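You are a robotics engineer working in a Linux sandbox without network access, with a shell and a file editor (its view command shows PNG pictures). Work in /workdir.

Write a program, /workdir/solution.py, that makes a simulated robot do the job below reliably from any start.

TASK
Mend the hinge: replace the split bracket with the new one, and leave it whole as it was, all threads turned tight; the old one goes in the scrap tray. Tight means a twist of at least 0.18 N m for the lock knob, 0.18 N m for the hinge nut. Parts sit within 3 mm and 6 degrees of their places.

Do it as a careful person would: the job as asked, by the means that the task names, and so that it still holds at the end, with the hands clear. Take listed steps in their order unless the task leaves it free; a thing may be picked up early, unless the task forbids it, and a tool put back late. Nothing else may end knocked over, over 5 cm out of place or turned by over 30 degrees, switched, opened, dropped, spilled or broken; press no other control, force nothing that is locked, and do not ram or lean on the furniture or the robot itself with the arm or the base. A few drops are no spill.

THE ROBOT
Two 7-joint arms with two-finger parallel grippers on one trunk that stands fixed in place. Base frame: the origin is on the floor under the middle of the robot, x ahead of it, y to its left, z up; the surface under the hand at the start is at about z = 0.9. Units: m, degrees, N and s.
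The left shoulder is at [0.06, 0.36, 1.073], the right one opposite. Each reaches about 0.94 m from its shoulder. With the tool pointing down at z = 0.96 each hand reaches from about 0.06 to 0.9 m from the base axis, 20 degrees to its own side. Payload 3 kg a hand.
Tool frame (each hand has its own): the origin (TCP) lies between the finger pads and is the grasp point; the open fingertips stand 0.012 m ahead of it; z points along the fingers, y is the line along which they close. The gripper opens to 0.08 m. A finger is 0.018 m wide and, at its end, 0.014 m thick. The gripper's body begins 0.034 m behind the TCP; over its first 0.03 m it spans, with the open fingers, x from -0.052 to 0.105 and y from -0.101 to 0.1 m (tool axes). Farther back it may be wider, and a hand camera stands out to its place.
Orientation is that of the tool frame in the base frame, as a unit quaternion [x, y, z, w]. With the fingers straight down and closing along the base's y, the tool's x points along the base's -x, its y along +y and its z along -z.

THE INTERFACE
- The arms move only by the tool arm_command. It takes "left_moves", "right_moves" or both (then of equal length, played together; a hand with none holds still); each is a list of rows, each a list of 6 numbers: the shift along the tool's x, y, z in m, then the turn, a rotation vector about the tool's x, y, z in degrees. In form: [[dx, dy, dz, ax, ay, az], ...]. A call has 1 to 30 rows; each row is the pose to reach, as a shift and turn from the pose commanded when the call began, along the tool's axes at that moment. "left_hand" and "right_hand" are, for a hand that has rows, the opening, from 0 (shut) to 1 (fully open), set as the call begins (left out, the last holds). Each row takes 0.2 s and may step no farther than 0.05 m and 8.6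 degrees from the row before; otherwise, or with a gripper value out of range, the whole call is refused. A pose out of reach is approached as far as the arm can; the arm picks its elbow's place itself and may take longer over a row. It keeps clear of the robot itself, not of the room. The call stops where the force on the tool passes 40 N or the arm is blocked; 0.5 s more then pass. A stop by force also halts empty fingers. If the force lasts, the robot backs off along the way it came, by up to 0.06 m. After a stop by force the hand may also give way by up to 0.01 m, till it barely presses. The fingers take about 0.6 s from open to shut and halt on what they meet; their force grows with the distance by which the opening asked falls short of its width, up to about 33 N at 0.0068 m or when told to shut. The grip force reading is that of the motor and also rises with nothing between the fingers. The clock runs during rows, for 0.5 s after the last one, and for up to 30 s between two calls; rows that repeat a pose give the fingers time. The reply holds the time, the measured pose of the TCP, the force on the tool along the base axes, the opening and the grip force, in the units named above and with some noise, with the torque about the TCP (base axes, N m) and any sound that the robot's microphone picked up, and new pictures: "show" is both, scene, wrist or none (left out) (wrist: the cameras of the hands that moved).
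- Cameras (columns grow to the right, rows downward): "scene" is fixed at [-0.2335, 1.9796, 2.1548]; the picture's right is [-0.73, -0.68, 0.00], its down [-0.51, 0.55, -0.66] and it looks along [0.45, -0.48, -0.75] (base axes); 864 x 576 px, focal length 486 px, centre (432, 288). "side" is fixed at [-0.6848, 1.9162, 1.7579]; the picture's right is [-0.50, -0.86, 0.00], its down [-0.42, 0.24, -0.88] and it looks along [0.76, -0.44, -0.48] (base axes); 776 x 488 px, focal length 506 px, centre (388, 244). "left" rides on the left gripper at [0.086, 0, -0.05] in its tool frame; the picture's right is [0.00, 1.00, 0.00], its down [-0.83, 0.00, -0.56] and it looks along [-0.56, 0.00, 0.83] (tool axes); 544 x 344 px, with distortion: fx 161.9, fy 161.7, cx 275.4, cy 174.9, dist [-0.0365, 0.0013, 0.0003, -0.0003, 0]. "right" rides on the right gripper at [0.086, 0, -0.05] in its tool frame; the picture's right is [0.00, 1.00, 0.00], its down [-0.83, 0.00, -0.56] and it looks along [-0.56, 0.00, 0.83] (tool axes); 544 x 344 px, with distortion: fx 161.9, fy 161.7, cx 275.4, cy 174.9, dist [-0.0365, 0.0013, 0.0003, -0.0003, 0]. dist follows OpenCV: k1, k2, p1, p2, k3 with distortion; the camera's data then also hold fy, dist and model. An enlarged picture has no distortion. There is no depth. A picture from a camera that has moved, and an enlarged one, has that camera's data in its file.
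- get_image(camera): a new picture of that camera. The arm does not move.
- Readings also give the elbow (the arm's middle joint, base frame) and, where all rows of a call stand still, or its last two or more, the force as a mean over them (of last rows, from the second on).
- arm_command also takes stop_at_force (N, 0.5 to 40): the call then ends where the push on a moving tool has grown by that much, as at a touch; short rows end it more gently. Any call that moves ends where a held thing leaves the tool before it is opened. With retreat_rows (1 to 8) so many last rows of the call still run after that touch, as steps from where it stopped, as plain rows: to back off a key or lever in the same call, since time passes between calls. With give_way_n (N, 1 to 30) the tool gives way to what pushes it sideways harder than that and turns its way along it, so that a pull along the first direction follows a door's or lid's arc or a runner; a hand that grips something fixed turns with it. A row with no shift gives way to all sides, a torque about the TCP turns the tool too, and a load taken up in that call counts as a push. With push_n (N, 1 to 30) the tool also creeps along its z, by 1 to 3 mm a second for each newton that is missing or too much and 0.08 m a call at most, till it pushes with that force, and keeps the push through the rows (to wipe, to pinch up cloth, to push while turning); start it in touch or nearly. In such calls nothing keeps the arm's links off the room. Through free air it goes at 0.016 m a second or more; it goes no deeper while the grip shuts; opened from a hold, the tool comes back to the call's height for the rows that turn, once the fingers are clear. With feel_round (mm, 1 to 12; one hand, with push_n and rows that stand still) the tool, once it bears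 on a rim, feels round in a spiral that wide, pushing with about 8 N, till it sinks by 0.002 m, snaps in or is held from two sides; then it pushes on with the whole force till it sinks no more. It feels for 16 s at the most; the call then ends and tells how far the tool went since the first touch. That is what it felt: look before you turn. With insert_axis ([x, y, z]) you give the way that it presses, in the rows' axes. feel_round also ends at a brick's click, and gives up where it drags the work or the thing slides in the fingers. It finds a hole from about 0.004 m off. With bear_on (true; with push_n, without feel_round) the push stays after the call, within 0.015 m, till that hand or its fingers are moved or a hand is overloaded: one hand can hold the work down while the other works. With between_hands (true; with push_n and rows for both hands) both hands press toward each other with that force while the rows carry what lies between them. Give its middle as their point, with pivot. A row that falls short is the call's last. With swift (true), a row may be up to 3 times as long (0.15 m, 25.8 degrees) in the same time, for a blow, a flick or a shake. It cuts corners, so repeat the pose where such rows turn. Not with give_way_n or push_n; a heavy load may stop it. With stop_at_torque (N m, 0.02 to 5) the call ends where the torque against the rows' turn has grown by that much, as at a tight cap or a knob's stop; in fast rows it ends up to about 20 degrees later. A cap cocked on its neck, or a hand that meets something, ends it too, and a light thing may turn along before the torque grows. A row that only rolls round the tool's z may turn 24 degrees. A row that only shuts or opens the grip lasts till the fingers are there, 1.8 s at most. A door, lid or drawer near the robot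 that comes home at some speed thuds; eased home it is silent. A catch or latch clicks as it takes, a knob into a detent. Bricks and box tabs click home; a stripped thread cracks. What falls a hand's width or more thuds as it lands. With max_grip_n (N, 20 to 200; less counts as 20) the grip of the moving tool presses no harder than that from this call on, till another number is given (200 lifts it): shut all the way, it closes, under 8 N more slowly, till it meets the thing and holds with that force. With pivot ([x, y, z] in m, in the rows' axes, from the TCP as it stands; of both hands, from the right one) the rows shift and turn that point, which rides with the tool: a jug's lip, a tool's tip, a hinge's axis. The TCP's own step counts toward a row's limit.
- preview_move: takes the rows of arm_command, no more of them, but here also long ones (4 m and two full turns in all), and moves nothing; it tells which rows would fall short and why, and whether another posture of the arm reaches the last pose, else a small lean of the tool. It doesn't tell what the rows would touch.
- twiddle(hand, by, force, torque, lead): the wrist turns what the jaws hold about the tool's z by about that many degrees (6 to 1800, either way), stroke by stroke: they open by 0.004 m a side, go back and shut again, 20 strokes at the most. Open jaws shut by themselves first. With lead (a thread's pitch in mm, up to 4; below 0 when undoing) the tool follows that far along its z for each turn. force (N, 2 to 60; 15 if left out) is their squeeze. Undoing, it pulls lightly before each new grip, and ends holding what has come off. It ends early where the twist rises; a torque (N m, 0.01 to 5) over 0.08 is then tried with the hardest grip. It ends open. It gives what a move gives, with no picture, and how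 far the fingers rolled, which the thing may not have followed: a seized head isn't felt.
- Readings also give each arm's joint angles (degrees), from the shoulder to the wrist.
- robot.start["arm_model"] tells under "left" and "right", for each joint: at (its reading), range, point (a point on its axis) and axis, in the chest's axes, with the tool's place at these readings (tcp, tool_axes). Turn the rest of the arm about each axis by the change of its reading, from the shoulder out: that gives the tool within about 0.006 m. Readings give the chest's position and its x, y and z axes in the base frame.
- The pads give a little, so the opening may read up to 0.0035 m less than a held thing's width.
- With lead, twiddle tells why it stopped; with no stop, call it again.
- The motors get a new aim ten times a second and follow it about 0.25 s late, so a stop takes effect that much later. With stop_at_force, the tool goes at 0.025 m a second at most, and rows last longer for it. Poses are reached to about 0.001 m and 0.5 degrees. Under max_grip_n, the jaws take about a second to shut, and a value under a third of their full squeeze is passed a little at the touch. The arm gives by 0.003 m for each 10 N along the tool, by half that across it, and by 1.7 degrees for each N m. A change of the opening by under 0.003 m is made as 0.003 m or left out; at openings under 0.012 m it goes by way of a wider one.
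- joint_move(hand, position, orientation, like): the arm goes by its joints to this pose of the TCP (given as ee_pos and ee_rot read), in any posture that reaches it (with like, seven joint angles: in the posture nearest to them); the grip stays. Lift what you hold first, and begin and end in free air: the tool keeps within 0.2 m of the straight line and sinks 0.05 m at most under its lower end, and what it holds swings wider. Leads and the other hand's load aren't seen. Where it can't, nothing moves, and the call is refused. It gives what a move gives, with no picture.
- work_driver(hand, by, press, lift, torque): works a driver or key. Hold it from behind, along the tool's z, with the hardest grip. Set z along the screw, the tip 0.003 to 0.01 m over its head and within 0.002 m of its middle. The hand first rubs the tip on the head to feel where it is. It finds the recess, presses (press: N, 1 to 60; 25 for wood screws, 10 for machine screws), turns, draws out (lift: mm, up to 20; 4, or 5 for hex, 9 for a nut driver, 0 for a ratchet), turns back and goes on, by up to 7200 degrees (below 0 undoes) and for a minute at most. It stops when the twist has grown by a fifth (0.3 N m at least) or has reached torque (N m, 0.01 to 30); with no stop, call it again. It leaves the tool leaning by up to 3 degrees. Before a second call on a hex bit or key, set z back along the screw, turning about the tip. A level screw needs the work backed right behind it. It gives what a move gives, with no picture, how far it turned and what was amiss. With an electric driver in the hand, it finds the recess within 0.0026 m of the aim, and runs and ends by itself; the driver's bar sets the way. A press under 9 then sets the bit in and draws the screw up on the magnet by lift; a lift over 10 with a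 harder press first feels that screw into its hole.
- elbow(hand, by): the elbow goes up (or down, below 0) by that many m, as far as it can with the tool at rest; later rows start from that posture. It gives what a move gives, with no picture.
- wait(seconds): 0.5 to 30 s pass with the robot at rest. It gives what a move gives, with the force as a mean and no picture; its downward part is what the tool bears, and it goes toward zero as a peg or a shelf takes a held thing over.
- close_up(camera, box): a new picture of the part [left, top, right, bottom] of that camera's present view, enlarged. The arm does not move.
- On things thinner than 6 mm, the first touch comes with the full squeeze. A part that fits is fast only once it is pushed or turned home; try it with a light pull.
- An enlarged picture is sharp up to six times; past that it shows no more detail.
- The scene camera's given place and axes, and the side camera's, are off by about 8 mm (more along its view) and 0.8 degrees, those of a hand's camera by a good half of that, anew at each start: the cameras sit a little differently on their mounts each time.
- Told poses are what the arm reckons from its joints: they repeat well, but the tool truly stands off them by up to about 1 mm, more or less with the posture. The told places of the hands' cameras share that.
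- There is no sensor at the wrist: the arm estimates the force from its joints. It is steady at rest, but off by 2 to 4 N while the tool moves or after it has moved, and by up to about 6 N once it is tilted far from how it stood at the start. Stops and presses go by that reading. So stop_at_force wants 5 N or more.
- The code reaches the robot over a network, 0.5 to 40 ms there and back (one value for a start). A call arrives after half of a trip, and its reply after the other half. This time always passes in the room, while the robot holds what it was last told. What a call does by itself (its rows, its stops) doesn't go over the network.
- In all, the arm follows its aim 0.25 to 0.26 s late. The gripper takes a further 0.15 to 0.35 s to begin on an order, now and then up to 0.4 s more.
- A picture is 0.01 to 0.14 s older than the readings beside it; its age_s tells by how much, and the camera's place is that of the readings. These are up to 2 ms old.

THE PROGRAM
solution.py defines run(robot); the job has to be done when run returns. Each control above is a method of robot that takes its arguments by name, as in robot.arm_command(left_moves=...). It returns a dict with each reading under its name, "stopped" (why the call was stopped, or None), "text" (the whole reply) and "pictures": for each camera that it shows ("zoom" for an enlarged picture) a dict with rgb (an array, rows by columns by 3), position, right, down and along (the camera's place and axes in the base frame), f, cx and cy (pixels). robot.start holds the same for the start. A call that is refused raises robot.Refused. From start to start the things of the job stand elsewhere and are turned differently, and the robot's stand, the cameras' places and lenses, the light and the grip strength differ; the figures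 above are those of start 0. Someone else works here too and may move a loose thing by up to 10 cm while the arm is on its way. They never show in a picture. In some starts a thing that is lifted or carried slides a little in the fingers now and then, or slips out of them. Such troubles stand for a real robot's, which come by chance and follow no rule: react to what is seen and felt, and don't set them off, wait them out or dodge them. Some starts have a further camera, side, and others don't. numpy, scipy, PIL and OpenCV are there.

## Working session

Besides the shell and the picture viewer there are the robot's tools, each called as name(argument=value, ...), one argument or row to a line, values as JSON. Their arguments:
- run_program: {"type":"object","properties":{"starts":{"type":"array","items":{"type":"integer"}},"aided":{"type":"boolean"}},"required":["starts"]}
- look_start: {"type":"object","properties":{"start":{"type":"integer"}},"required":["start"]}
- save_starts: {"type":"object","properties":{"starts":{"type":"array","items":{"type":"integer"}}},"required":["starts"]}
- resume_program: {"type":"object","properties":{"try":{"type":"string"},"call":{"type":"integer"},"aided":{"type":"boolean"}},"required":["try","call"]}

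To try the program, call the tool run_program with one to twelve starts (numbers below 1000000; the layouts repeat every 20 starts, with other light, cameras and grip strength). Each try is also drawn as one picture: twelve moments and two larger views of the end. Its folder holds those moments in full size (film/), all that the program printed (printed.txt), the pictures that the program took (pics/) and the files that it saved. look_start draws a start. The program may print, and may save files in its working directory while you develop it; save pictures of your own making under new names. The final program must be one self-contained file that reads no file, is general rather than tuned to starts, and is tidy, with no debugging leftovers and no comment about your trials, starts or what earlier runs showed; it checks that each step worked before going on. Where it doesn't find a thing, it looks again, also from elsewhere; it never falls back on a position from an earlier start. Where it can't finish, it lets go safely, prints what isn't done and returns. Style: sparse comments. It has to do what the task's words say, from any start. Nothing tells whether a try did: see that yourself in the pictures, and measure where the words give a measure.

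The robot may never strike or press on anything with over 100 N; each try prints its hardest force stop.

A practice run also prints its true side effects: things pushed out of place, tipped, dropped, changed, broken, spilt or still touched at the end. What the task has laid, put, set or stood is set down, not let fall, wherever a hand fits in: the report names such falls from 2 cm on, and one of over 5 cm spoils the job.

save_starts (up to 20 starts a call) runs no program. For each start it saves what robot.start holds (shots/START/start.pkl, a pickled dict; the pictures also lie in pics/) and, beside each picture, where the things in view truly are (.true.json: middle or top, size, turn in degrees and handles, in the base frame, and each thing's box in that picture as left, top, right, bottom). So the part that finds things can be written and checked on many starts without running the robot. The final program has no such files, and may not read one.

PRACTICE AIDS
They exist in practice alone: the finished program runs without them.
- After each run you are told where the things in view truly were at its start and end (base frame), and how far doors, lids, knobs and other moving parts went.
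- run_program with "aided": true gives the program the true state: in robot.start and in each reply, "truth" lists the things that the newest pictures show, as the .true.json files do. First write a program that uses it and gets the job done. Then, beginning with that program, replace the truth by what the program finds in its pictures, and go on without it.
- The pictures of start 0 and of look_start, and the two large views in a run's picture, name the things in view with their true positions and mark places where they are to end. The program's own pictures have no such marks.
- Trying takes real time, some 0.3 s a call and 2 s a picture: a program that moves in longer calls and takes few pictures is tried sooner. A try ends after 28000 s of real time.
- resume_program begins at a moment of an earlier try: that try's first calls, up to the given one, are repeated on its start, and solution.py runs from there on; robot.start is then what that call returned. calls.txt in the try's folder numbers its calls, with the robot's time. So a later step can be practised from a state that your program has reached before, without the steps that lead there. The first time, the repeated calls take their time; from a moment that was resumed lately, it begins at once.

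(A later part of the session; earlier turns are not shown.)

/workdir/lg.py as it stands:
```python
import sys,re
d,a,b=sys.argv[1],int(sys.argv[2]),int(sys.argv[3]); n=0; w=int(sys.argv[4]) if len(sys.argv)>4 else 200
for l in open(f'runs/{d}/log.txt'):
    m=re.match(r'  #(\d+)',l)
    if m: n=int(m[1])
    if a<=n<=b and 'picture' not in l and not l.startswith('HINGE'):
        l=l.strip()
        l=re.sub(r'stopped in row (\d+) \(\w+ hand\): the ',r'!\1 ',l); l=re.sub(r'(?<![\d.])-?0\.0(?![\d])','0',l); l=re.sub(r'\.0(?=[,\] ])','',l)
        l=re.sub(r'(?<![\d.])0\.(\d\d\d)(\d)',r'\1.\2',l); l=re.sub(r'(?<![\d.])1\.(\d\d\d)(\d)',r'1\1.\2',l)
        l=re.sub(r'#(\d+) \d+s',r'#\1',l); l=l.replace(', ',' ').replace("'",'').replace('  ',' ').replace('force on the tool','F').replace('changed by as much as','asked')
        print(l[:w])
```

run_program(
  starts=[200,207,210,211,212,213,214,215,216,217,218,219],
  aided=true,
)

```text
start 200: the program ran to its end; ended at 1173 s after 747 calls; force stops 1, the hardest at 40 N; side effects: none; picture: runs/018_start200/film.png
truly, at the start (base frame, m): bracket middle [0.543, 0.31, 0.914], turned -132.0 degrees; spacer block middle [0.605, 0.047, 0.959], turned -90.0 degrees; handle arm middle [0.605, -0.114, 0.963], turned -90.0 degrees; hinge cheek middle [0.605, 0.014, 0.974], turned -90.0 degrees; lock knob middle [0.605, -0.042, 0.99], turned -90.0 degrees; hinge nut middle [0.605, 0.018, 0.986], turned -90.0 degrees; hinge nut middle [0.605, 0.076, 0.986], turned -90.0 degrees; split bracket middle [0.605, 0.037, 0.934], turned -90.0 degrees; hinge scrap top [0.54, -0.39, 0.904], turned -90.0 degrees; scrap tray middle [0.54, -0.39, 0.915], turned -90.0 degrees; cracked cart bracket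 middle [0.78, 0.251, 0.919], turned -82.0 degrees; hinge stand middle [0.605, 0.015, 0.943], turned -90.0 degrees; burred long bolt middle [0.78, 0.44, 0.906], turned 5.0 degrees; centre punch middle [0.748, 0.5, 0.906], turned -10.0 degrees; sanding block middle [0.77, -0.3, 0.915], turned -10.0 degrees
truly, at the end (base frame, m): bracket middle [0.605, 0.037, 0.934], turned -90.0 degrees; friction ring middle [0.605, -0.04, 0.952], turned -90.0 degrees; spacer block middle [0.606, 0.047, 0.959], turned -90.0 degrees; handle arm middle [0.605, -0.114, 0.963], turned -90.0 degrees; hinge cheek middle [0.605, 0.014, 0.974], turned -90.0 degrees; lock knob middle [0.606, -0.04, 0.989], turned -15.0 degrees; hinge nut middle [0.605, 0.018, 0.986], turned 5.0 degrees; hinge nut middle [0.605, 0.076, 0.986], turned 28.0 degrees; split bracket middle [0.542, -0.392, 0.918], turned -90.0 degrees; hinge scrap top [0.54, -0.39, 0.904], turned -90.0 degrees; vice screw bar middle [0.362, 0.775, 0.952], turned to 0.0 degrees (shut 0.0, open 200.0); vice jaw middle [0.473, 0.775, 0.977], slid to 0.0 (shut 0.0, open 0.08); scrap tray middle [0.54, -0.39, 0.915], turned -90.0 degrees
truly, parts that move: vice screw bar turns from 0 (shut) to 200 (open) degrees: 0 at the start, 0 to 0 on the way, 0 at the end; vice jaw slides from 0 (shut) to 80 (open) mm: 0 at the start, 0 to 0 on the way, 0 at the end; welder switch turns from -25 (shut) to 25 (open) degrees: -25 at the start, -25 to -25 on the way, -25 at the end
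The hinge is mended and the split bracket lies in the scrap tray.
t 1173 #360 slipped out of fingers; #389 slipped out of fingers; #460 slipped out of fingers; #481 hinge cheek isn't where it was; #660 slipped out of fingers

start 207: the program ran to its end; ended at 1141 s after 733 calls; force stops 1, the hardest at 40 N; side effects: none; picture: runs/018_start207/film.png
truly, at the start (base frame, m): bracket middle [0.399, 0.338, 0.914], turned -88.0 degrees; spacer block middle [0.505, 0.097, 0.959], turned -90.0 degrees; handle arm middle [0.505, -0.064, 0.963], turned -90.0 degrees; hinge cheek middle [0.505, 0.064, 0.974], turned -90.0 degrees; lock knob middle [0.505, 0.008, 0.99], turned -90.0 degrees; hinge nut middle [0.505, 0.068, 0.986], turned -90.0 degrees; hinge nut middle [0.505, 0.126, 0.986], turned -90.0 degrees; split bracket middle [0.505, 0.087, 0.934], turned -90.0 degrees; hinge scrap top [0.44, -0.34, 0.904], turned -90.0 degrees; cracked cart bracket middle [0.68, 0.301, 0.919], turned -82.0 degrees; sanding block middle [0.67, -0.25, 0.915], turned -10.0 degrees; burred long bolt middle [0.68, 0.49, 0.906], turned 5.0 degrees; black filler strip middle [0.7, -0.146, 0.907], turned 9.0 degrees; black filler strip middle [0.7, -0.124, 0.907], turned 6.0 degrees; spring clamp middle [0.802, 0.428, 0.912], turned -90.0 degrees; black filler strip middle [0.7, -0.102, 0.907], turned 3.0 degrees
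truly, at the end (base frame, m): bracket middle [0.504, 0.087, 0.934], turned -90.0 degrees; friction ring middle [0.504, 0.01, 0.952], turned -90.0 degrees; spacer block middle [0.505, 0.097, 0.959], turned -90.0 degrees; handle arm middle [0.504, -0.064, 0.963], turned -90.0 degrees; hinge cheek middle [0.504, 0.064, 0.974], turned -90.0 degrees; lock knob middle [0.505, 0.008, 0.989], turned -83.0 degrees; hinge nut middle [0.505, 0.068, 0.986], turned -78.0 degrees; hinge nut middle [0.505, 0.126, 0.986], turned -11.0 degrees; split bracket middle [0.441, -0.34, 0.918], turned -90.0 degrees; hinge scrap top [0.44, -0.34, 0.904], turned -90.0 degrees; scrap tray middle [0.44, -0.34, 0.915], turned -90.0 degrees; vice jaw middle [0.373, 0.825, 0.977], slid to 0.0 (shut 0.0, open 0.08); vice screw bar middle [0.262, 0.825, 0.952], turned to 0.0 degrees (shut 0.0, open 200.0); centre punch middle [0.648, 0.55, 0.906], turned -10.0 degrees; burred long bolt middle [0.68, 0.49, 0.906], turned 5.0 degrees
truly, parts that move: vice jaw slides from 0 (shut) to 80 (open) mm: 0 at the start, 0 to 0 on the way, 0 at the end; vice screw bar turns from 0 (shut) to 200 (open) degrees: 0 at the start, 0 to 0 on the way, 0 at the end; welder switch turns from -25 (shut) to 25 (open) degrees: -25 at the start, -25 to -25 on the way, -25 at the end
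The hinge is mended and the split bracket lies in the scrap tray.
t 1141 #197 slipped out of fingers; #328 out of reach; #333 jm; #594 slipped out of fingers

start 210: the program ran to its end; ended at 915 s after 590 calls; force stops 0; side effects: none; picture: runs/018_start210/film.png
truly, at the start (base frame, m): bracket middle [0.494, 0.295, 0.914], turned 45.0 degrees; friction ring middle [0.555, -0.04, 0.952], turned -90.0 degrees; spacer block middle [0.555, 0.047, 0.959], turned -90.0 degrees; handle arm middle [0.555, -0.114, 0.963], turned -90.0 degrees; hinge cheek middle [0.555, 0.014, 0.974], turned -90.0 degrees; lock knob middle [0.555, -0.042, 0.99], turned -90.0 degrees; hinge nut middle [0.555, 0.018, 0.986], turned -90.0 degrees; hinge nut middle [0.555, 0.076, 0.986], turned -90.0 degrees; split bracket middle [0.555, 0.037, 0.934], turned -90.0 degrees; hinge scrap top [0.49, -0.39, 0.904], turned -90.0 degrees; hinge stand middle [0.555, 0.015, 0.943], turned -90.0 degrees; sanding block middle [0.72, -0.3, 0.915], turned -10.0 degrees; cracked cart bracket middle [0.73, 0.251, 0.919], turned -82.0 degrees; black filler strip middle [0.75, -0.196, 0.907], turned 9.0 degrees; black filler strip middle [0.75, -0.174, 0.907], turned 6.0 degrees; black filler strip middle [0.75, -0.152, 0.907], turned 3.0 degrees
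truly, at the end (base frame, m): bracket middle [0.555, 0.037, 0.934], turned -90.0 degrees; friction ring middle [0.555, -0.04, 0.952], turned -90.0 degrees; spacer block middle [0.555, 0.047, 0.959], turned -90.0 degrees; handle arm middle [0.554, -0.114, 0.963], turned -90.0 degrees; hinge cheek middle [0.555, 0.014, 0.974], turned -90.0 degrees; lock knob middle [0.555, -0.041, 0.989], turned -88.0 degrees; hinge nut middle [0.555, 0.018, 0.986], turned -4.0 degrees; hinge nut middle [0.555, 0.076, 0.986], turned -8.0 degrees; split bracket middle [0.492, -0.392, 0.918], turned -90.0 degrees; hinge scrap top [0.49, -0.39, 0.904], turned -90.0 degrees; vice jaw middle [0.423, 0.775, 0.977], slid to 0.0 (shut 0.0, open 0.08); scrap tray middle [0.49, -0.39, 0.915], turned -90.0 degrees; vice screw bar middle [0.312, 0.775, 0.952], turned to 0.0 degrees (shut 0.0, open 200.0); centre punch middle [0.698, 0.5, 0.906], turned -10.0 degrees
truly, parts that move: vice jaw slides from 0 (shut) to 80 (open) mm: 0 at the start, 0 to 0 on the way, 0 at the end; vice screw bar turns from 0 (shut) to 200 (open) degrees: 0 at the start, 0 to 0 on the way, 0 at the end
The hinge is mended and the split bracket lies in the scrap tray.
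t 915

start 211: the program ran to its end; ended at 908 s after 567 calls; force stops 0; side effects: none; picture: runs/018_start211/film.png
truly, at the start (base frame, m): bracket middle [0.478, 0.469, 0.914], turned -135.0 degrees; spacer block middle [0.505, 0.097, 0.959], turned -90.0 degrees; handle arm middle [0.505, -0.064, 0.963], turned -90.0 degrees; hinge cheek middle [0.505, 0.064, 0.974], turned -90.0 degrees; lock knob middle [0.505, 0.008, 0.99], turned -90.0 degrees; hinge nut middle [0.505, 0.068, 0.986], turned -90.0 degrees; hinge nut middle [0.505, 0.126, 0.986], turned -90.0 degrees; split bracket middle [0.505, 0.087, 0.934], turned -90.0 degrees; hinge scrap top [0.44, -0.34, 0.904], turned -90.0 degrees; black filler strip middle [0.7, -0.102, 0.907], turned 3.0 degrees; black filler strip middle [0.7, -0.08, 0.907], turned 0.0 degrees; black filler strip middle [0.7, -0.124, 0.907], turned 6.0 degrees; black filler strip middle [0.7, -0.146, 0.907], turned 9.0 degrees; pale plywood board middle [0.7, -0.113, 0.903], turned -90.0 degrees; sanding block middle [0.67, -0.25, 0.915], turned -10.0 degrees; hinge stand middle [0.505, 0.065, 0.943], turned -90.0 degrees
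truly, at the end (base frame, m): bracket middle [0.504, 0.087, 0.934], turned -90.0 degrees; friction ring middle [0.505, 0.01, 0.952], turned -90.0 degrees; spacer block middle [0.505, 0.097, 0.959], turned -90.0 degrees; handle arm middle [0.504, -0.064, 0.963], turned -90.0 degrees; hinge cheek middle [0.504, 0.064, 0.974], turned -90.0 degrees; lock knob middle [0.506, 0.01, 0.989], turned 12.0 degrees; hinge nut middle [0.505, 0.068, 0.986], turned -59.0 degrees; hinge nut middle [0.505, 0.126, 0.986], turned -15.0 degrees; split bracket middle [0.441, -0.341, 0.918], turned -90.0 degrees; hinge scrap top [0.44, -0.34, 0.904], turned -90.0 degrees; scrap tray middle [0.44, -0.34, 0.915], turned -90.0 degrees; vice jaw middle [0.373, 0.825, 0.977], slid to 0.0 (shut 0.0, open 0.08); vice screw bar middle [0.262, 0.825, 0.952], turned to 0.0 degrees (shut 0.0, open 200.0); centre punch middle [0.648, 0.55, 0.906], turned -10.0 degrees; burred long bolt middle [0.68, 0.49, 0.906], turned 5.0 degrees
truly, parts that move: vice jaw slides from 0 (shut) to 80 (open) mm: 0 at the start, 0 to 0 on the way, 0 at the end; vice screw bar turns from 0 (shut) to 200 (open) degrees: 0 at the start, 0 to 0 on the way, 0 at the end
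The hinge is mended and the split bracket lies in the scrap tray.
t 908

start 212: the program ran to its end; ended at 982 s after 619 calls; force stops 0; side effects: none; picture: runs/018_start212/film.png
truly, at the start (base frame, m): bracket middle [0.57, 0.475, 0.914], turned 96.0 degrees; friction ring middle [0.605, 0.06, 0.952], turned -90.0 degrees; spacer block middle [0.605, 0.147, 0.959], turned -90.0 degrees; handle arm middle [0.605, -0.013, 0.963], turned -90.0 degrees; hinge cheek middle [0.605, 0.114, 0.974], turned -90.0 degrees; lock knob middle [0.605, 0.059, 0.99], turned -90.0 degrees; hinge nut middle [0.605, 0.118, 0.986], turned -90.0 degrees; hinge nut middle [0.605, 0.176, 0.986], turned -90.0 degrees; split bracket middle [0.605, 0.137, 0.934], turned -90.0 degrees; hinge scrap top [0.54, -0.29, 0.904], turned -90.0 degrees; hinge stand middle [0.605, 0.115, 0.943], turned -90.0 degrees; scrap tray middle [0.54, -0.29, 0.915], turned -90.0 degrees; cracked cart bracket middle [0.78, 0.351, 0.919], turned -82.0 degrees; burred long bolt middle [0.78, 0.54, 0.906], turned 5.0 degrees; centre punch middle [0.748, 0.6, 0.906], turned -10.0 degrees; sanding block middle [0.77, -0.2, 0.915], turned -10.0 degrees
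truly, at the end (base frame, m): bracket middle [0.605, 0.137, 0.934], turned -90.0 degrees; friction ring middle [0.605, 0.061, 0.952], turned -90.0 degrees; spacer block middle [0.606, 0.148, 0.959], turned -90.0 degrees; handle arm middle [0.605, -0.013, 0.963], turned -90.0 degrees; hinge cheek middle [0.605, 0.115, 0.974], turned -90.0 degrees; lock knob middle [0.606, 0.06, 0.989], turned -3.0 degrees; hinge nut middle [0.605, 0.118, 0.986], turned 108.0 degrees; hinge nut middle [0.605, 0.176, 0.986], turned 156.0 degrees; split bracket middle [0.541, -0.291, 0.918], turned -90.0 degrees; hinge scrap top [0.54, -0.29, 0.904], turned -90.0 degrees; scrap tray middle [0.54, -0.29, 0.915], turned -90.0 degrees; vice screw bar middle [0.362, 0.875, 0.952], turned to 0.0 degrees (shut 0.0, open 200.0); vice jaw middle [0.473, 0.875, 0.977], slid to 0.0 (shut 0.0, open 0.08)
truly, parts that move: vice screw bar turns from 0 (shut) to 200 (open) degrees: 0 at the start, 0 to 0 on the way, 0 at the end; vice jaw slides from 0 (shut) to 80 (open) mm: 0 at the start, 0 to 0 on the way, 0 at the end
The hinge is mended and the split bracket lies in the scrap tray.
t 982 #385 handle arm isn't where it was

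start 213: the program ran to its end; ended at 1259 s after 784 calls; force stops 0; side effects: none; picture: runs/018_start213/film.png
truly, at the start (base frame, m): bracket middle [0.596, 0.352, 0.914], turned -66.0 degrees; spacer block middle [0.655, 0.047, 0.959], turned -90.0 degrees; handle arm middle [0.655, -0.114, 0.963], turned -90.0 degrees; hinge cheek middle [0.655, 0.014, 0.974], turned -90.0 degrees; lock knob middle [0.655, -0.042, 0.99], turned -90.0 degrees; hinge nut middle [0.655, 0.018, 0.986], turned -90.0 degrees; hinge nut middle [0.655, 0.076, 0.986], turned -90.0 degrees; split bracket middle [0.655, 0.037, 0.934], turned -90.0 degrees; hinge scrap top [0.59, -0.39, 0.904], turned -90.0 degrees; hinge stand middle [0.655, 0.015, 0.943], turned -90.0 degrees; scrap tray middle [0.59, -0.39, 0.915], turned -90.0 degrees; sanding block middle [0.82, -0.3, 0.915], turned -10.0 degrees; black filler strip middle [0.85, -0.174, 0.907], turned 6.0 degrees; black filler strip middle [0.85, -0.196, 0.907], turned 9.0 degrees; black filler strip middle [0.85, -0.152, 0.907], turned 3.0 degrees; black filler strip middle [0.85, -0.13, 0.907], turned 0.0 degrees
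truly, at the end (base frame, m): bracket middle [0.655, 0.037, 0.934], turned -90.0 degrees; friction ring middle [0.655, -0.04, 0.952], turned -79.0 degrees; spacer block middle [0.655, 0.047, 0.959], turned -90.0 degrees; handle arm middle [0.654, -0.114, 0.963], turned -90.0 degrees; hinge cheek middle [0.655, 0.013, 0.974], turned -90.0 degrees; lock knob middle [0.653, -0.04, 0.989], turned 173.0 degrees; hinge nut middle [0.655, 0.018, 0.986], turned 0.0 degrees; hinge nut middle [0.655, 0.076, 0.986], turned 1.0 degrees; split bracket middle [0.592, -0.391, 0.918], turned -90.0 degrees; hinge scrap top [0.59, -0.39, 0.904], turned -90.0 degrees; vice screw bar middle [0.412, 0.775, 0.952], turned to 0.0 degrees (shut 0.0, open 200.0); vice jaw middle [0.523, 0.775, 0.977], slid to 0.0 (shut 0.0, open 0.08); scrap tray middle [0.59, -0.39, 0.915], turned -90.0 degrees
truly, parts that move: vice screw bar turns from 0 (shut) to 200 (open) degrees: 0 at the start, 0 to 0 on the way, 0 at the end; vice jaw slides from 0 (shut) to 80 (open) mm: 0 at the start, 0 to 0 on the way, 0 at the end
The hinge is mended and the split bracket lies in the scrap tray.
t 1259 #58 jm; #108 outer hinge nut doesn't come off; #221 slipped out of fingers; #238 turn; #599 slipped out of fingers; #615 turn

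start 214: the program ran to its end; ended at 976 s after 642 calls; force stops 0; side effects: none; picture: runs/018_start214/film.png
truly, at the start (base frame, m): bracket middle [0.569, 0.468, 0.914], turned 61.0 degrees; spacer block middle [0.655, 0.147, 0.959], turned -90.0 degrees; handle arm middle [0.655, -0.014, 0.963], turned -90.0 degrees; hinge cheek middle [0.655, 0.114, 0.974], turned -90.0 degrees; lock knob middle [0.655, 0.058, 0.99], turned -90.0 degrees; hinge nut middle [0.655, 0.118, 0.986], turned -90.0 degrees; hinge nut middle [0.655, 0.176, 0.986], turned -90.0 degrees; split bracket middle [0.655, 0.137, 0.934], turned -90.0 degrees; hinge scrap top [0.59, -0.29, 0.904], turned -90.0 degrees; scrap tray middle [0.59, -0.29, 0.915], turned -90.0 degrees; hinge stand middle [0.655, 0.115, 0.943], turned -90.0 degrees; sanding block middle [0.82, -0.2, 0.915], turned -10.0 degrees; cracked cart bracket middle [0.83, 0.351, 0.919], turned -82.0 degrees; black filler strip middle [0.85, -0.096, 0.907], turned 9.0 degrees; black filler strip middle [0.85, -0.074, 0.907], turned 6.0 degrees; black filler strip middle [0.85, -0.052, 0.907], turned 3.0 degrees
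truly, at the end (base frame, m): bracket middle [0.654, 0.137, 0.934], turned -90.0 degrees; friction ring middle [0.654, 0.059, 0.952], turned -90.0 degrees; spacer block middle [0.655, 0.146, 0.959], turned -90.0 degrees; handle arm middle [0.654, -0.014, 0.963], turned -90.0 degrees; hinge cheek middle [0.654, 0.113, 0.974], turned -90.0 degrees; lock knob middle [0.656, 0.06, 0.989], turned -1.0 degrees; hinge nut middle [0.655, 0.118, 0.986], turned 118.0 degrees; hinge nut middle [0.655, 0.176, 0.986], turned 164.0 degrees; split bracket middle [0.592, -0.291, 0.918], turned -90.0 degrees; hinge scrap top [0.59, -0.29, 0.904], turned -90.0 degrees; vice screw bar middle [0.412, 0.875, 0.952], turned to 0.0 degrees (shut 0.0, open 200.0); scrap tray middle [0.59, -0.29, 0.915], turned -90.0 degrees; vice jaw middle [0.523, 0.875, 0.977], slid to 0.0 (shut 0.0, open 0.08)
truly, parts that move: vice screw bar turns from 0 (shut) to 200 (open) degrees: 0 at the start, 0 to 0 on the way, 0 at the end; vice jaw slides from 0 (shut) to 80 (open) mm: 0 at the start, 0 to 0 on the way, 0 at the end
The hinge is mended and the split bracket lies in the scrap tray.
t 976 #59 jm; #263 jm

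start 215: the program ran to its end; ended at 935 s after 588 calls; force stops 0; side effects: none; picture: runs/018_start215/film.png
truly, at the start (base frame, m): bracket middle [0.57, 0.301, 0.914], turned 40.0 degrees; spacer block middle [0.655, -0.003, 0.959], turned -90.0 degrees; handle arm middle [0.655, -0.163, 0.963], turned -90.0 degrees; hinge cheek middle [0.655, -0.036, 0.974], turned -90.0 degrees; lock knob middle [0.655, -0.091, 0.99], turned -90.0 degrees; hinge nut middle [0.655, -0.032, 0.986], turned -90.0 degrees; hinge nut middle [0.655, 0.026, 0.986], turned -90.0 degrees; split bracket middle [0.655, -0.013, 0.934], turned -90.0 degrees; hinge scrap top [0.59, -0.44, 0.904], turned -90.0 degrees; cracked cart bracket middle [0.83, 0.201, 0.919], turned -82.0 degrees; scrap tray middle [0.59, -0.44, 0.915], turned -90.0 degrees; burred long bolt middle [0.83, 0.39, 0.906], turned 5.0 degrees; hinge stand middle [0.655, -0.035, 0.943], turned -90.0 degrees; centre punch middle [0.798, 0.45, 0.906], turned -10.0 degrees; spring clamp middle [0.952, 0.329, 0.912], turned -90.0 degrees; sanding block middle [0.82, -0.35, 0.915], turned -10.0 degrees
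truly, at the end (base frame, m): bracket middle [0.655, -0.014, 0.934], turned -90.0 degrees; friction ring middle [0.655, -0.09, 0.952], turned -89.0 degrees; spacer block middle [0.655, -0.002, 0.959], turned -90.0 degrees; handle arm middle [0.655, -0.164, 0.963], turned -90.0 degrees; hinge cheek middle [0.655, -0.036, 0.974], turned -90.0 degrees; lock knob middle [0.654, -0.089, 0.989], turned 146.0 degrees; hinge nut middle [0.655, -0.032, 0.986], turned -85.0 degrees; hinge nut middle [0.655, 0.026, 0.986], turned -5.0 degrees; split bracket middle [0.592, -0.441, 0.918], turned -90.0 degrees; hinge scrap top [0.59, -0.44, 0.904], turned -90.0 degrees; vice screw bar middle [0.412, 0.725, 0.952], turned to 0.0 degrees (shut 0.0, open 200.0); vice jaw middle [0.523, 0.725, 0.977], slid to 0.0 (shut 0.0, open 0.08); scrap tray middle [0.59, -0.44, 0.915], turned -90.0 degrees
truly, parts that move: vice screw bar turns from 0 (shut) to 200 (open) degrees: 0 at the start, 0 to 0 on the way, 0 at the end; vice jaw slides from 0 (shut) to 80 (open) mm: 0 at the start, 0 to 0 on the way, 0 at the end
The hinge is mended and the split bracket lies in the scrap tray.
t 934

start 216: the program ran to its end; ended at 923 s after 604 calls; force stops 0; side effects: none; picture: runs/018_start216/film.png
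truly, at the start (base frame, m): bracket middle [0.342, 0.447, 0.914], turned -77.0 degrees; spacer block middle [0.455, 0.147, 0.959], turned -90.0 degrees; handle arm middle [0.455, -0.013, 0.963], turned -90.0 degrees; hinge cheek middle [0.455, 0.114, 0.974], turned -90.0 degrees; lock knob middle [0.455, 0.059, 0.99], turned -90.0 degrees; hinge nut middle [0.455, 0.118, 0.986], turned -90.0 degrees; hinge nut middle [0.455, 0.176, 0.986], turned -90.0 degrees; split bracket middle [0.455, 0.137, 0.934], turned -90.0 degrees; hinge scrap top [0.39, -0.29, 0.904], turned -90.0 degrees; black filler strip middle [0.65, -0.052, 0.907], turned 3.0 degrees; black filler strip middle [0.65, -0.03, 0.907], turned 0.0 degrees; black filler strip middle [0.65, -0.074, 0.907], turned 6.0 degrees; black filler strip middle [0.65, -0.096, 0.907], turned 9.0 degrees; pale plywood board middle [0.65, -0.063, 0.903], turned -90.0 degrees; cracked cart bracket middle [0.63, 0.351, 0.919], turned -82.0 degrees; sanding block middle [0.62, -0.2, 0.915], turned -10.0 degrees
truly, at the end (base frame, m): bracket middle [0.455, 0.137, 0.934], turned -90.0 degrees; spacer block middle [0.455, 0.147, 0.959], turned -90.0 degrees; handle arm middle [0.455, -0.014, 0.963], turned -90.0 degrees; hinge cheek middle [0.455, 0.114, 0.974], turned -90.0 degrees; lock knob middle [0.456, 0.059, 0.989], turned -11.0 degrees; hinge nut middle [0.29, 0.37, 0.908], turned 154.0 degrees; hinge nut middle [0.369, 0.285, 0.908], turned 156.0 degrees; split bracket middle [0.392, -0.291, 0.918], turned -90.0 degrees; hinge scrap top [0.39, -0.29, 0.904], turned -90.0 degrees; scrap tray middle [0.39, -0.29, 0.915], turned -90.0 degrees; centre punch middle [0.598, 0.6, 0.906], turned -10.0 degrees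; burred long bolt middle [0.63, 0.54, 0.906], turned 5.0 degrees; vice jaw middle [0.323, 0.875, 0.977], slid to 0.0 (shut 0.0, open 0.08); cracked cart bracket middle [0.63, 0.351, 0.919], turned -82.0 degrees
truly, parts that move: vice jaw slides from 0 (shut) to 80 (open) mm: 0 at the start, 0 to 0 on the way, 0 at the end
Stopped: too many mishaps (dev). Not done: fit the inner hinge nut, fit the outer hinge nut.
t 920 #81 jm; #209 jm; #535 inner hinge nut isn't where it was; #551 out of reach; #555 jm; #558 out of reach; #562 jm; #565 out of reach; #569 jm; #572 out of reach; #576 jm; #579 out of reach; #583 jm; #586 out of reach; #590 jm; #593 out of reach; #597 jm; #600 out of reach; #604 jm

start 217: the program ran to its end; ended at 989 s after 621 calls; force stops 1, the hardest at 40 N; side effects: none; picture: runs/018_start217/film.png
truly, at the start (base frame, m): bracket middle [0.5, 0.429, 0.914], turned 65.0 degrees; spacer block middle [0.605, 0.097, 0.959], turned -90.0 degrees; handle arm middle [0.605, -0.064, 0.963], turned -90.0 degrees; hinge cheek middle [0.605, 0.064, 0.974], turned -90.0 degrees; lock knob middle [0.605, 0.008, 0.99], turned -90.0 degrees; hinge nut middle [0.605, 0.068, 0.986], turned -90.0 degrees; hinge nut middle [0.605, 0.126, 0.986], turned -90.0 degrees; split bracket middle [0.605, 0.087, 0.934], turned -90.0 degrees; hinge scrap top [0.54, -0.34, 0.904], turned -90.0 degrees; cracked cart bracket middle [0.78, 0.301, 0.919], turned -82.0 degrees; scrap tray middle [0.54, -0.34, 0.915], turned -90.0 degrees; sanding block middle [0.77, -0.25, 0.915], turned -10.0 degrees; hinge stand middle [0.605, 0.065, 0.943], turned -90.0 degrees; black filler strip middle [0.8, -0.146, 0.907], turned 9.0 degrees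; black filler strip middle [0.8, -0.124, 0.907], turned 6.0 degrees; black filler strip middle [0.8, -0.102, 0.907], turned 3.0 degrees
truly, at the end (base frame, m): bracket middle [0.605, 0.087, 0.934], turned -90.0 degrees; friction ring middle [0.606, 0.01, 0.952], turned -89.0 degrees; spacer block middle [0.606, 0.097, 0.959], turned -90.0 degrees; handle arm middle [0.605, -0.064, 0.963], turned -90.0 degrees; hinge cheek middle [0.606, 0.064, 0.974], turned -90.0 degrees; lock knob middle [0.607, 0.01, 0.989], turned -10.0 degrees; hinge nut middle [0.605, 0.068, 0.986], turned -6.0 degrees; hinge nut middle [0.605, 0.126, 0.986], turned 155.0 degrees; split bracket middle [0.541, -0.341, 0.918], turned -90.0 degrees; hinge scrap top [0.54, -0.34, 0.904], turned -90.0 degrees; scrap tray middle [0.54, -0.34, 0.915], turned -90.0 degrees; vice screw bar middle [0.362, 0.825, 0.952], turned to 0.0 degrees (shut 0.0, open 200.0); vice jaw middle [0.473, 0.825, 0.977], slid to 0.0 (shut 0.0, open 0.08)
truly, parts that move: vice screw bar turns from 0 (shut) to 200 (open) degrees: 0 at the start, 0 to 0 on the way, 0 at the end; vice jaw slides from 0 (shut) to 80 (open) mm: 0 at the start, 0 to 0 on the way, 0 at the end; welder switch turns from -25 (shut) to 25 (open) degrees: -25 at the start, -25 to -25 on the way, -25 at the end
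The hinge is mended and the split bracket lies in the scrap tray.
t 988 #225 out of reach; #226 out of reach; #227 jm; #484 inner hinge nut isn't where it was

start 218: the program ran to its end; ended at 1012 s after 662 calls; force stops 0; side effects: none; picture: runs/018_start218/film.png
truly, at the start (base frame, m): bracket middle [0.535, 0.223, 0.914], turned -80.0 degrees; spacer block middle [0.655, 0.047, 0.959], turned -90.0 degrees; handle arm middle [0.655, -0.114, 0.963], turned -90.0 degrees; hinge cheek middle [0.655, 0.014, 0.974], turned -90.0 degrees; lock knob middle [0.655, -0.042, 0.99], turned -90.0 degrees; hinge nut middle [0.655, 0.018, 0.986], turned -90.0 degrees; hinge nut middle [0.655, 0.076, 0.986], turned -90.0 degrees; split bracket middle [0.655, 0.037, 0.934], turned -90.0 degrees; hinge scrap top [0.59, -0.39, 0.904], turned -90.0 degrees; scrap tray middle [0.59, -0.39, 0.915], turned -90.0 degrees; hinge stand middle [0.655, 0.015, 0.943], turned -90.0 degrees; sanding block middle [0.82, -0.3, 0.915], turned -10.0 degrees; black filler strip middle [0.85, -0.196, 0.907], turned 9.0 degrees; black filler strip middle [0.85, -0.174, 0.907], turned 6.0 degrees; black filler strip middle [0.85, -0.152, 0.907], turned 3.0 degrees; pale plywood board middle [0.85, -0.163, 0.903], turned -90.0 degrees
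truly, at the end (base frame, m): bracket middle [0.654, 0.037, 0.934], turned -90.0 degrees; friction ring middle [0.655, -0.04, 0.952], turned -90.0 degrees; spacer block middle [0.655, 0.047, 0.959], turned -90.0 degrees; handle arm middle [0.654, -0.114, 0.963], turned -90.0 degrees; hinge cheek middle [0.654, 0.014, 0.974], turned -90.0 degrees; lock knob middle [0.656, -0.039, 0.989], turned 22.0 degrees; hinge nut middle [0.655, 0.018, 0.986], turned -73.0 degrees; hinge nut middle [0.655, 0.076, 0.986], turned 143.0 degrees; split bracket middle [0.592, -0.391, 0.918], turned -90.0 degrees; hinge scrap top [0.59, -0.39, 0.904], turned -90.0 degrees; vice screw bar middle [0.412, 0.775, 0.952], turned to 0.0 degrees (shut 0.0, open 200.0); vice jaw middle [0.523, 0.775, 0.977], slid to 0.0 (shut 0.0, open 0.08); scrap tray middle [0.59, -0.39, 0.915], turned -90.0 degrees
truly, parts that move: vice screw bar turns from 0 (shut) to 200 (open) degrees: 0 at the start, 0 to 0 on the way, 0 at the end; vice jaw slides from 0 (shut) to 80 (open) mm: 0 at the start, 0 to 0 on the way, 0 at the end; welder switch turns from -25 (shut) to 25 (open) degrees: -25 at the start, -25 to -25 on the way, -25 at the end
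The hinge is mended and the split bracket lies in the scrap tray.
t 1012 #58 jm

start 219: the program ran to its end; ended at 957 s after 602 calls; force stops 0; side effects: none; picture: runs/018_start219/film.png
truly, at the start (base frame, m): bracket middle [0.424, 0.411, 0.914], turned 84.0 degrees; spacer block middle [0.555, 0.097, 0.959], turned -90.0 degrees; handle arm middle [0.555, -0.063, 0.963], turned -90.0 degrees; hinge cheek middle [0.555, 0.064, 0.974], turned -90.0 degrees; lock knob middle [0.555, 0.009, 0.99], turned -90.0 degrees; hinge nut middle [0.555, 0.068, 0.986], turned -90.0 degrees; hinge nut middle [0.555, 0.126, 0.986], turned -90.0 degrees; split bracket middle [0.555, 0.087, 0.934], turned -90.0 degrees; hinge scrap top [0.49, -0.34, 0.904], turned -90.0 degrees; cracked cart bracket middle [0.73, 0.301, 0.919], turned -82.0 degrees; hinge stand middle [0.555, 0.065, 0.943], turned -90.0 degrees; scrap tray middle [0.49, -0.34, 0.915], turned -90.0 degrees; burred long bolt middle [0.73, 0.49, 0.906], turned 5.0 degrees
truly, at the end (base frame, m): bracket middle [0.554, 0.087, 0.934], turned -90.0 degrees; friction ring middle [0.554, 0.011, 0.952], turned -90.0 degrees; spacer block middle [0.554, 0.097, 0.959], turned -90.0 degrees; handle arm middle [0.554, -0.063, 0.963], turned -90.0 degrees; hinge cheek middle [0.554, 0.064, 0.974], turned -90.0 degrees; lock knob middle [0.556, 0.01, 0.989], turned -5.0 degrees; hinge nut middle [0.555, 0.068, 0.986], turned -18.0 degrees; hinge nut middle [0.555, 0.126, 0.986], turned -19.0 degrees; split bracket middle [0.491, -0.341, 0.918], turned -90.0 degrees; hinge scrap top [0.49, -0.34, 0.904], turned -90.0 degrees; scrap tray middle [0.49, -0.34, 0.915], turned -90.0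 degrees; vice jaw middle [0.423, 0.825, 0.977], slid to 0.0 (shut 0.0, open 0.08); vice screw bar middle [0.312, 0.825, 0.952], turned to 0.0 degrees (shut 0.0, open 200.0); centre punch middle [0.698, 0.55, 0.906], turned -10.0 degrees
truly, parts that move: vice jaw slides from 0 (shut) to 80 (open) mm: 0 at the start, 0 to 0 on the way, 0 at the end; vice screw bar turns from 0 (shut) to 200 (open) degrees: 0 at the start, 0 to 0 on the way, 0 at the end
The hinge is mended and the split bracket lies in the scrap tray.
t 957 #370 handle arm isn't where it was
```

```bash
cd /workdir; cp final_v1.py solution.py; python3 lg.py 018_start216 533 572 170; echo ------; grep -h -E "limit|passe" runs/018_start2{00,07,17}/log.txt | cut -c1-230
```

```text
#533 l 9r [-185.1 -139.5 0.4 -0.2 0 -156.3] {swift: 1} -> [339.9 261.2 1060.2 | -46.5 -0.3 0.1] w52.8 F [2 1 1] M-0.04 J-2,20,16
#534 l 3r [25.1 5.9 0 0 0 -17.4] {swift: 1} -> [327.1 283.1 1059.6 | -29.7 -0.1 0] w52.8 F [1 2 0] M-0.03 J-6,21,18
TAKE inner hinge nut left [0 330 0] [328.7 283.9 900.0 | 0 0 0]
SIGHT inner hinge nut 0.15 LOST [323.4 294.3 900.0 | -30 0 0] was [328.7 283.9 900.0 | -30 0 0] mid [323.4 294.3 0.908 ] TRUE [0.369 0.285 0.908] yaw 156 tilt 0
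MISHAP the inner hinge nut isnt where it was
#536 l 10r [0 0 -6.4 0 0 130.8] {swift: 1} -> [327.3 283.2 1066.3 | -160.4 0 0.2] w52.8 F [0 1 -1] M0.12 J25,-8,-6
#538 l 8r [0 0 0 0 0 -100] {swift: 1} -> [327.5 282.9 1065.9 | -60.4 0.1 0.1] w52.8 F [0 2 1] M-0.05 J0,14,11
#540 l 8r [0 0 0 0 0 -100] {swift: 1} -> [327.0 282.9 1066.0 | 39.7 -0.2 0.2] w52.8 F [1 1 0] M-0.16 J-23,34,30
ANY 0.95 [290.6 369.8 900.3 | -75 0 0] flat 0.98
EXAMINE inner hinge nut ok [290.6 369.8 900.3 | -75 0 0] guess [328.7 283.9 900.3 | -30 0 0] mid [290.6 369.8 908.3] TRUE [0.29 0.37 0.908] yaw 154 tilt 0
#542 l 9r [-20.3 74.1 0 0 0 148.7] {swift: 1} -> [295.7 352.9 1065.8 | -109.5 0 0.2] w52.8 F [0 0 0] M-0.06 J9,-6,-6
#543 l 4r [12.4 -11.7 0 0 0 33] {swift: 1} -> [288.9 368.6 1066.0 | -142.1 0 0.3] w52.8 F [1 2 0] M0.08 J16,-15,-14
#545 l 8r [0 0 0 0 0 -100] {swift: 1} -> [288.6 368.9 1066.5 | -42.2 0 -0.1] w52.8 F [1 1 -1] M0.10 J-10,7,6
#547 l 8r [0 0 0 0 0 -100] {swift: 1} -> [288.4 368.5 1065.8 | 57.6 -0.1 -0.1] w52.8 F [0 2 1] M0.02 J-36,28,27
ANY 0.99 [290.9 369.9 900.3 | 135 0 0] flat 0.97
EXAMINE inner hinge nut ok [290.9 369.9 900.3 | 135 0 0] guess [290.6 369.8 900.3 | -75 0 0] mid [290.9 369.9 908.3] TRUE [0.29 0.37 0.908] yaw 154 tilt 0
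#549 l 8r [-0.2 -0.2 6.4 0 0 102.4] {swift: 1} -> [288.8 368.6 1059.2 | -44.5 0 -0.3] w52.8 F [0 1 2] M-0.06 J-10,7,6
TAKE inner hinge nut left [0 180 0] [290.9 369.9 900.3 | 135 0 0]
SIGHT inner hinge nut 0.95 [291.2 370.5 900.3 | -45 0 0] was [290.9 369.9 900.3 | -45 0 0] mid [291.2 370.5 908.3] TRUE [0.29 0.37 0.908] yaw 154 tilt 0
#551 l 8r [0.2 0.6 114.7 0 0 0] {hand: 0.46} -> [290.1 369.0 969.0 | -44.8 0 0.1] w36.8 F [0 3 0] M-0.01 J-57,62,63
MISHAP out of reach
#552 l 3r [0.1 0.2 -91 0 0 0] -> [290.7 370.2 1060.8 | -44.6 -0.2 0.1] w36.8 F [0 1 1] M-0.16 J-56,40,41
#553 l 6r [0.1 0.3 -140 0 0 0] -> [290.4 370.2 1200.2 | -44.7 0 0.1] w36.8 F [1 0 -1] M-0.07 J-63,28,28
#554 l 6r [56.8 156.4 0.3 0.1 0 -57.8] {swift: 1} -> [360.2 521.2 1199.5 | 13.1 0.2 -0.3] w36.8 F [1 1 0] M-0.04 J-96,40,35
#555 JOINT left [-27.2 -39.9 -0.6 136.4 -0.5 83.4 -14.6] None
#556 l 7r [100.4 -130.7 139.4 0.1 0 58] {swift: 1} -> [291.0 369.7 1060.8 | -45 -0.2 0.1] w36.8 F [1 1 0] M-0.03 J-3,0,0
TAKE inner hinge nut left [0 0 0] [291.2 370.5 900.3 | -45 0 0]
SIGHT inner hinge nut 0.99 [290.8 370.3 900.3 | -45 0 0] was [291.2 370.5 900.3 | -45 0 0] mid [290.8 370.3 908.3] TRUE [0.29 0.37 0.908] yaw 154 tilt 0
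#558 l 8r [0.2 -0.4 114.7 0 0 0] {hand: 0.46} -> [292.4 370.0 964.6 | -45.2 0.2 -0.2] w36.8 F [1 1 0] M0.11 J-58,63,64
MISHAP out of reach
#559 l 3r [0.3 -0.3 -95.4 0 0 0] -> [291.7 370.7 1059.9 | -45 0.2 -0.2] w36.8 F [1 2 -1] M-0.11 J-57,41,41
#560 l 6r [0.4 -0.5 -140 0 0 0] -> [292.2 370.5 1200.2 | -45 0.2 -0.2] w36.8 F [0 0 0] M-0.13 J-64,28,28
#561 l 6r [58.7 153.7 -0.3 -0.1 -0.3 -58.2] {swift: 1} -> [358.9 521.1 1199.6 | 13.3 0.2 -0.3] w36.8 F [1 0 0] M-0.02 J-96,40,35
#562 JOINT left [-27 -39.8 -0.8 136.3 -0.5 83.4 -14.4] None
#563 l 7r [101.9 -129.9 140 0 0 58.2] {swift: 1} -> [290.2 370.7 1060.0 | -45.2 0 -0.3] w36.8 F [0 2 0] M-0.01 J-2,0,0
TAKE inner hinge nut left [0 0 0] [290.8 370.3 900.3 | -45 0 0]
SIGHT inner hinge nut 0.99 [291.0 370.1 900.3 | -45 0 0] was [290.8 370.3 900.3 | -45 0 0] mid [0.291 370.1 908.3] TRUE [0.29 0.37 0.908] yaw 154 tilt 0
#565 l 8r [-0.2 0 114.7 0 0 0] {hand: 0.46} -> [292.0 370.7 965.2 | -45.2 0.1 -0.1] w36.8 F [1 2 1] M0.01 J-58,63,64
MISHAP out of reach
#566 l 3r [0.1 -0.2 -94.8 0 0 0] -> [291.7 370.7 1060.6 | -45 0 -0.1] w36.8 F [-1 1 1] M-0.04 J-57,41,41
#567 l 6r [0.2 -0.4 -140 0 0 0] -> [292.1 370.0 1200.2 | -45 0.1 -0.1] w36.8 F [0 1 0] M-0.15 J-64,28,29
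#568 l 6r [58 153.5 -0.3 -0.1 -0.1 -58.2] {swift: 1} -> [360.5 520.6 1199.7 | 13.1 0.2 0.1] w36.8 F [1 1 0] M-0.14 J-97,41,35
#569 JOINT left [-27 -39.9 -0.8 136.4 -0.5 83.4 -14.4] None
#570 l 7r [101.6 -130.4 139.4 0 0.1 58.1] {swift: 1} -> [289.9 370.1 1060.8 | -45.2 0.1 0] w36.8 F [0 1 0] M-0.03 J-2,0,0
TAKE inner hinge nut left [0 0 0] [291.0 370.1 900.3 | -45 0 0]
SIGHT inner hinge nut 0.99 [290.9 370.4 900.3 | -45 0 0] was [291.0 370.1 900.3 | -45 0 0] mid [290.9 370.4 908.3] TRUE [0.29 0.37 0.908] yaw 154 tilt 0
#572 l 8r [0.2 0.1 114.7 0 0 0] {hand: 0.46} -> [291.2 370.2 965.6 | -45.2 0.3 0] w36.8 F [0 1 0] M-0.08 J-58,63,64
MISHAP out of reach
------
  #175 337s l 2r [-0.0, -0.0, 39.0, 0.0, 0.0, 0.0] {'force': 7} -> [0.4608 0.3300 0.9233 | 34.6 -0.2 -0.1] w40.8 F [-0.0, -0.0, -1.0] M0.14 J30,-27,-9 stopped in row 2 (left hand): the force on the tool passed i
  #378 610s l 2r [-0.5, 0.0, 39.0, 0.0, 0.0, 0.0] {'force': 7} -> [0.4183 -0.0747 0.9137 | 0.0 0.7 -0.0] w42.9 F [0.0, -1.0, 1.0] M0.19 J18,32,-13 stopped in row 2 (left hand): the force on the tool passed i
  #198 360s l 2r [-0.0, -0.0, 39.0, 0.0, 0.0, 0.0] {'force': 7} -> [0.4574 0.0581 0.9120 | -90.1 0.1 -0.2] w39.5 F [-1.0, 1.0, -1.0] M0.06 J144,-108,-30 stopped in row 2 (left hand): the force on the tool passed i
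```

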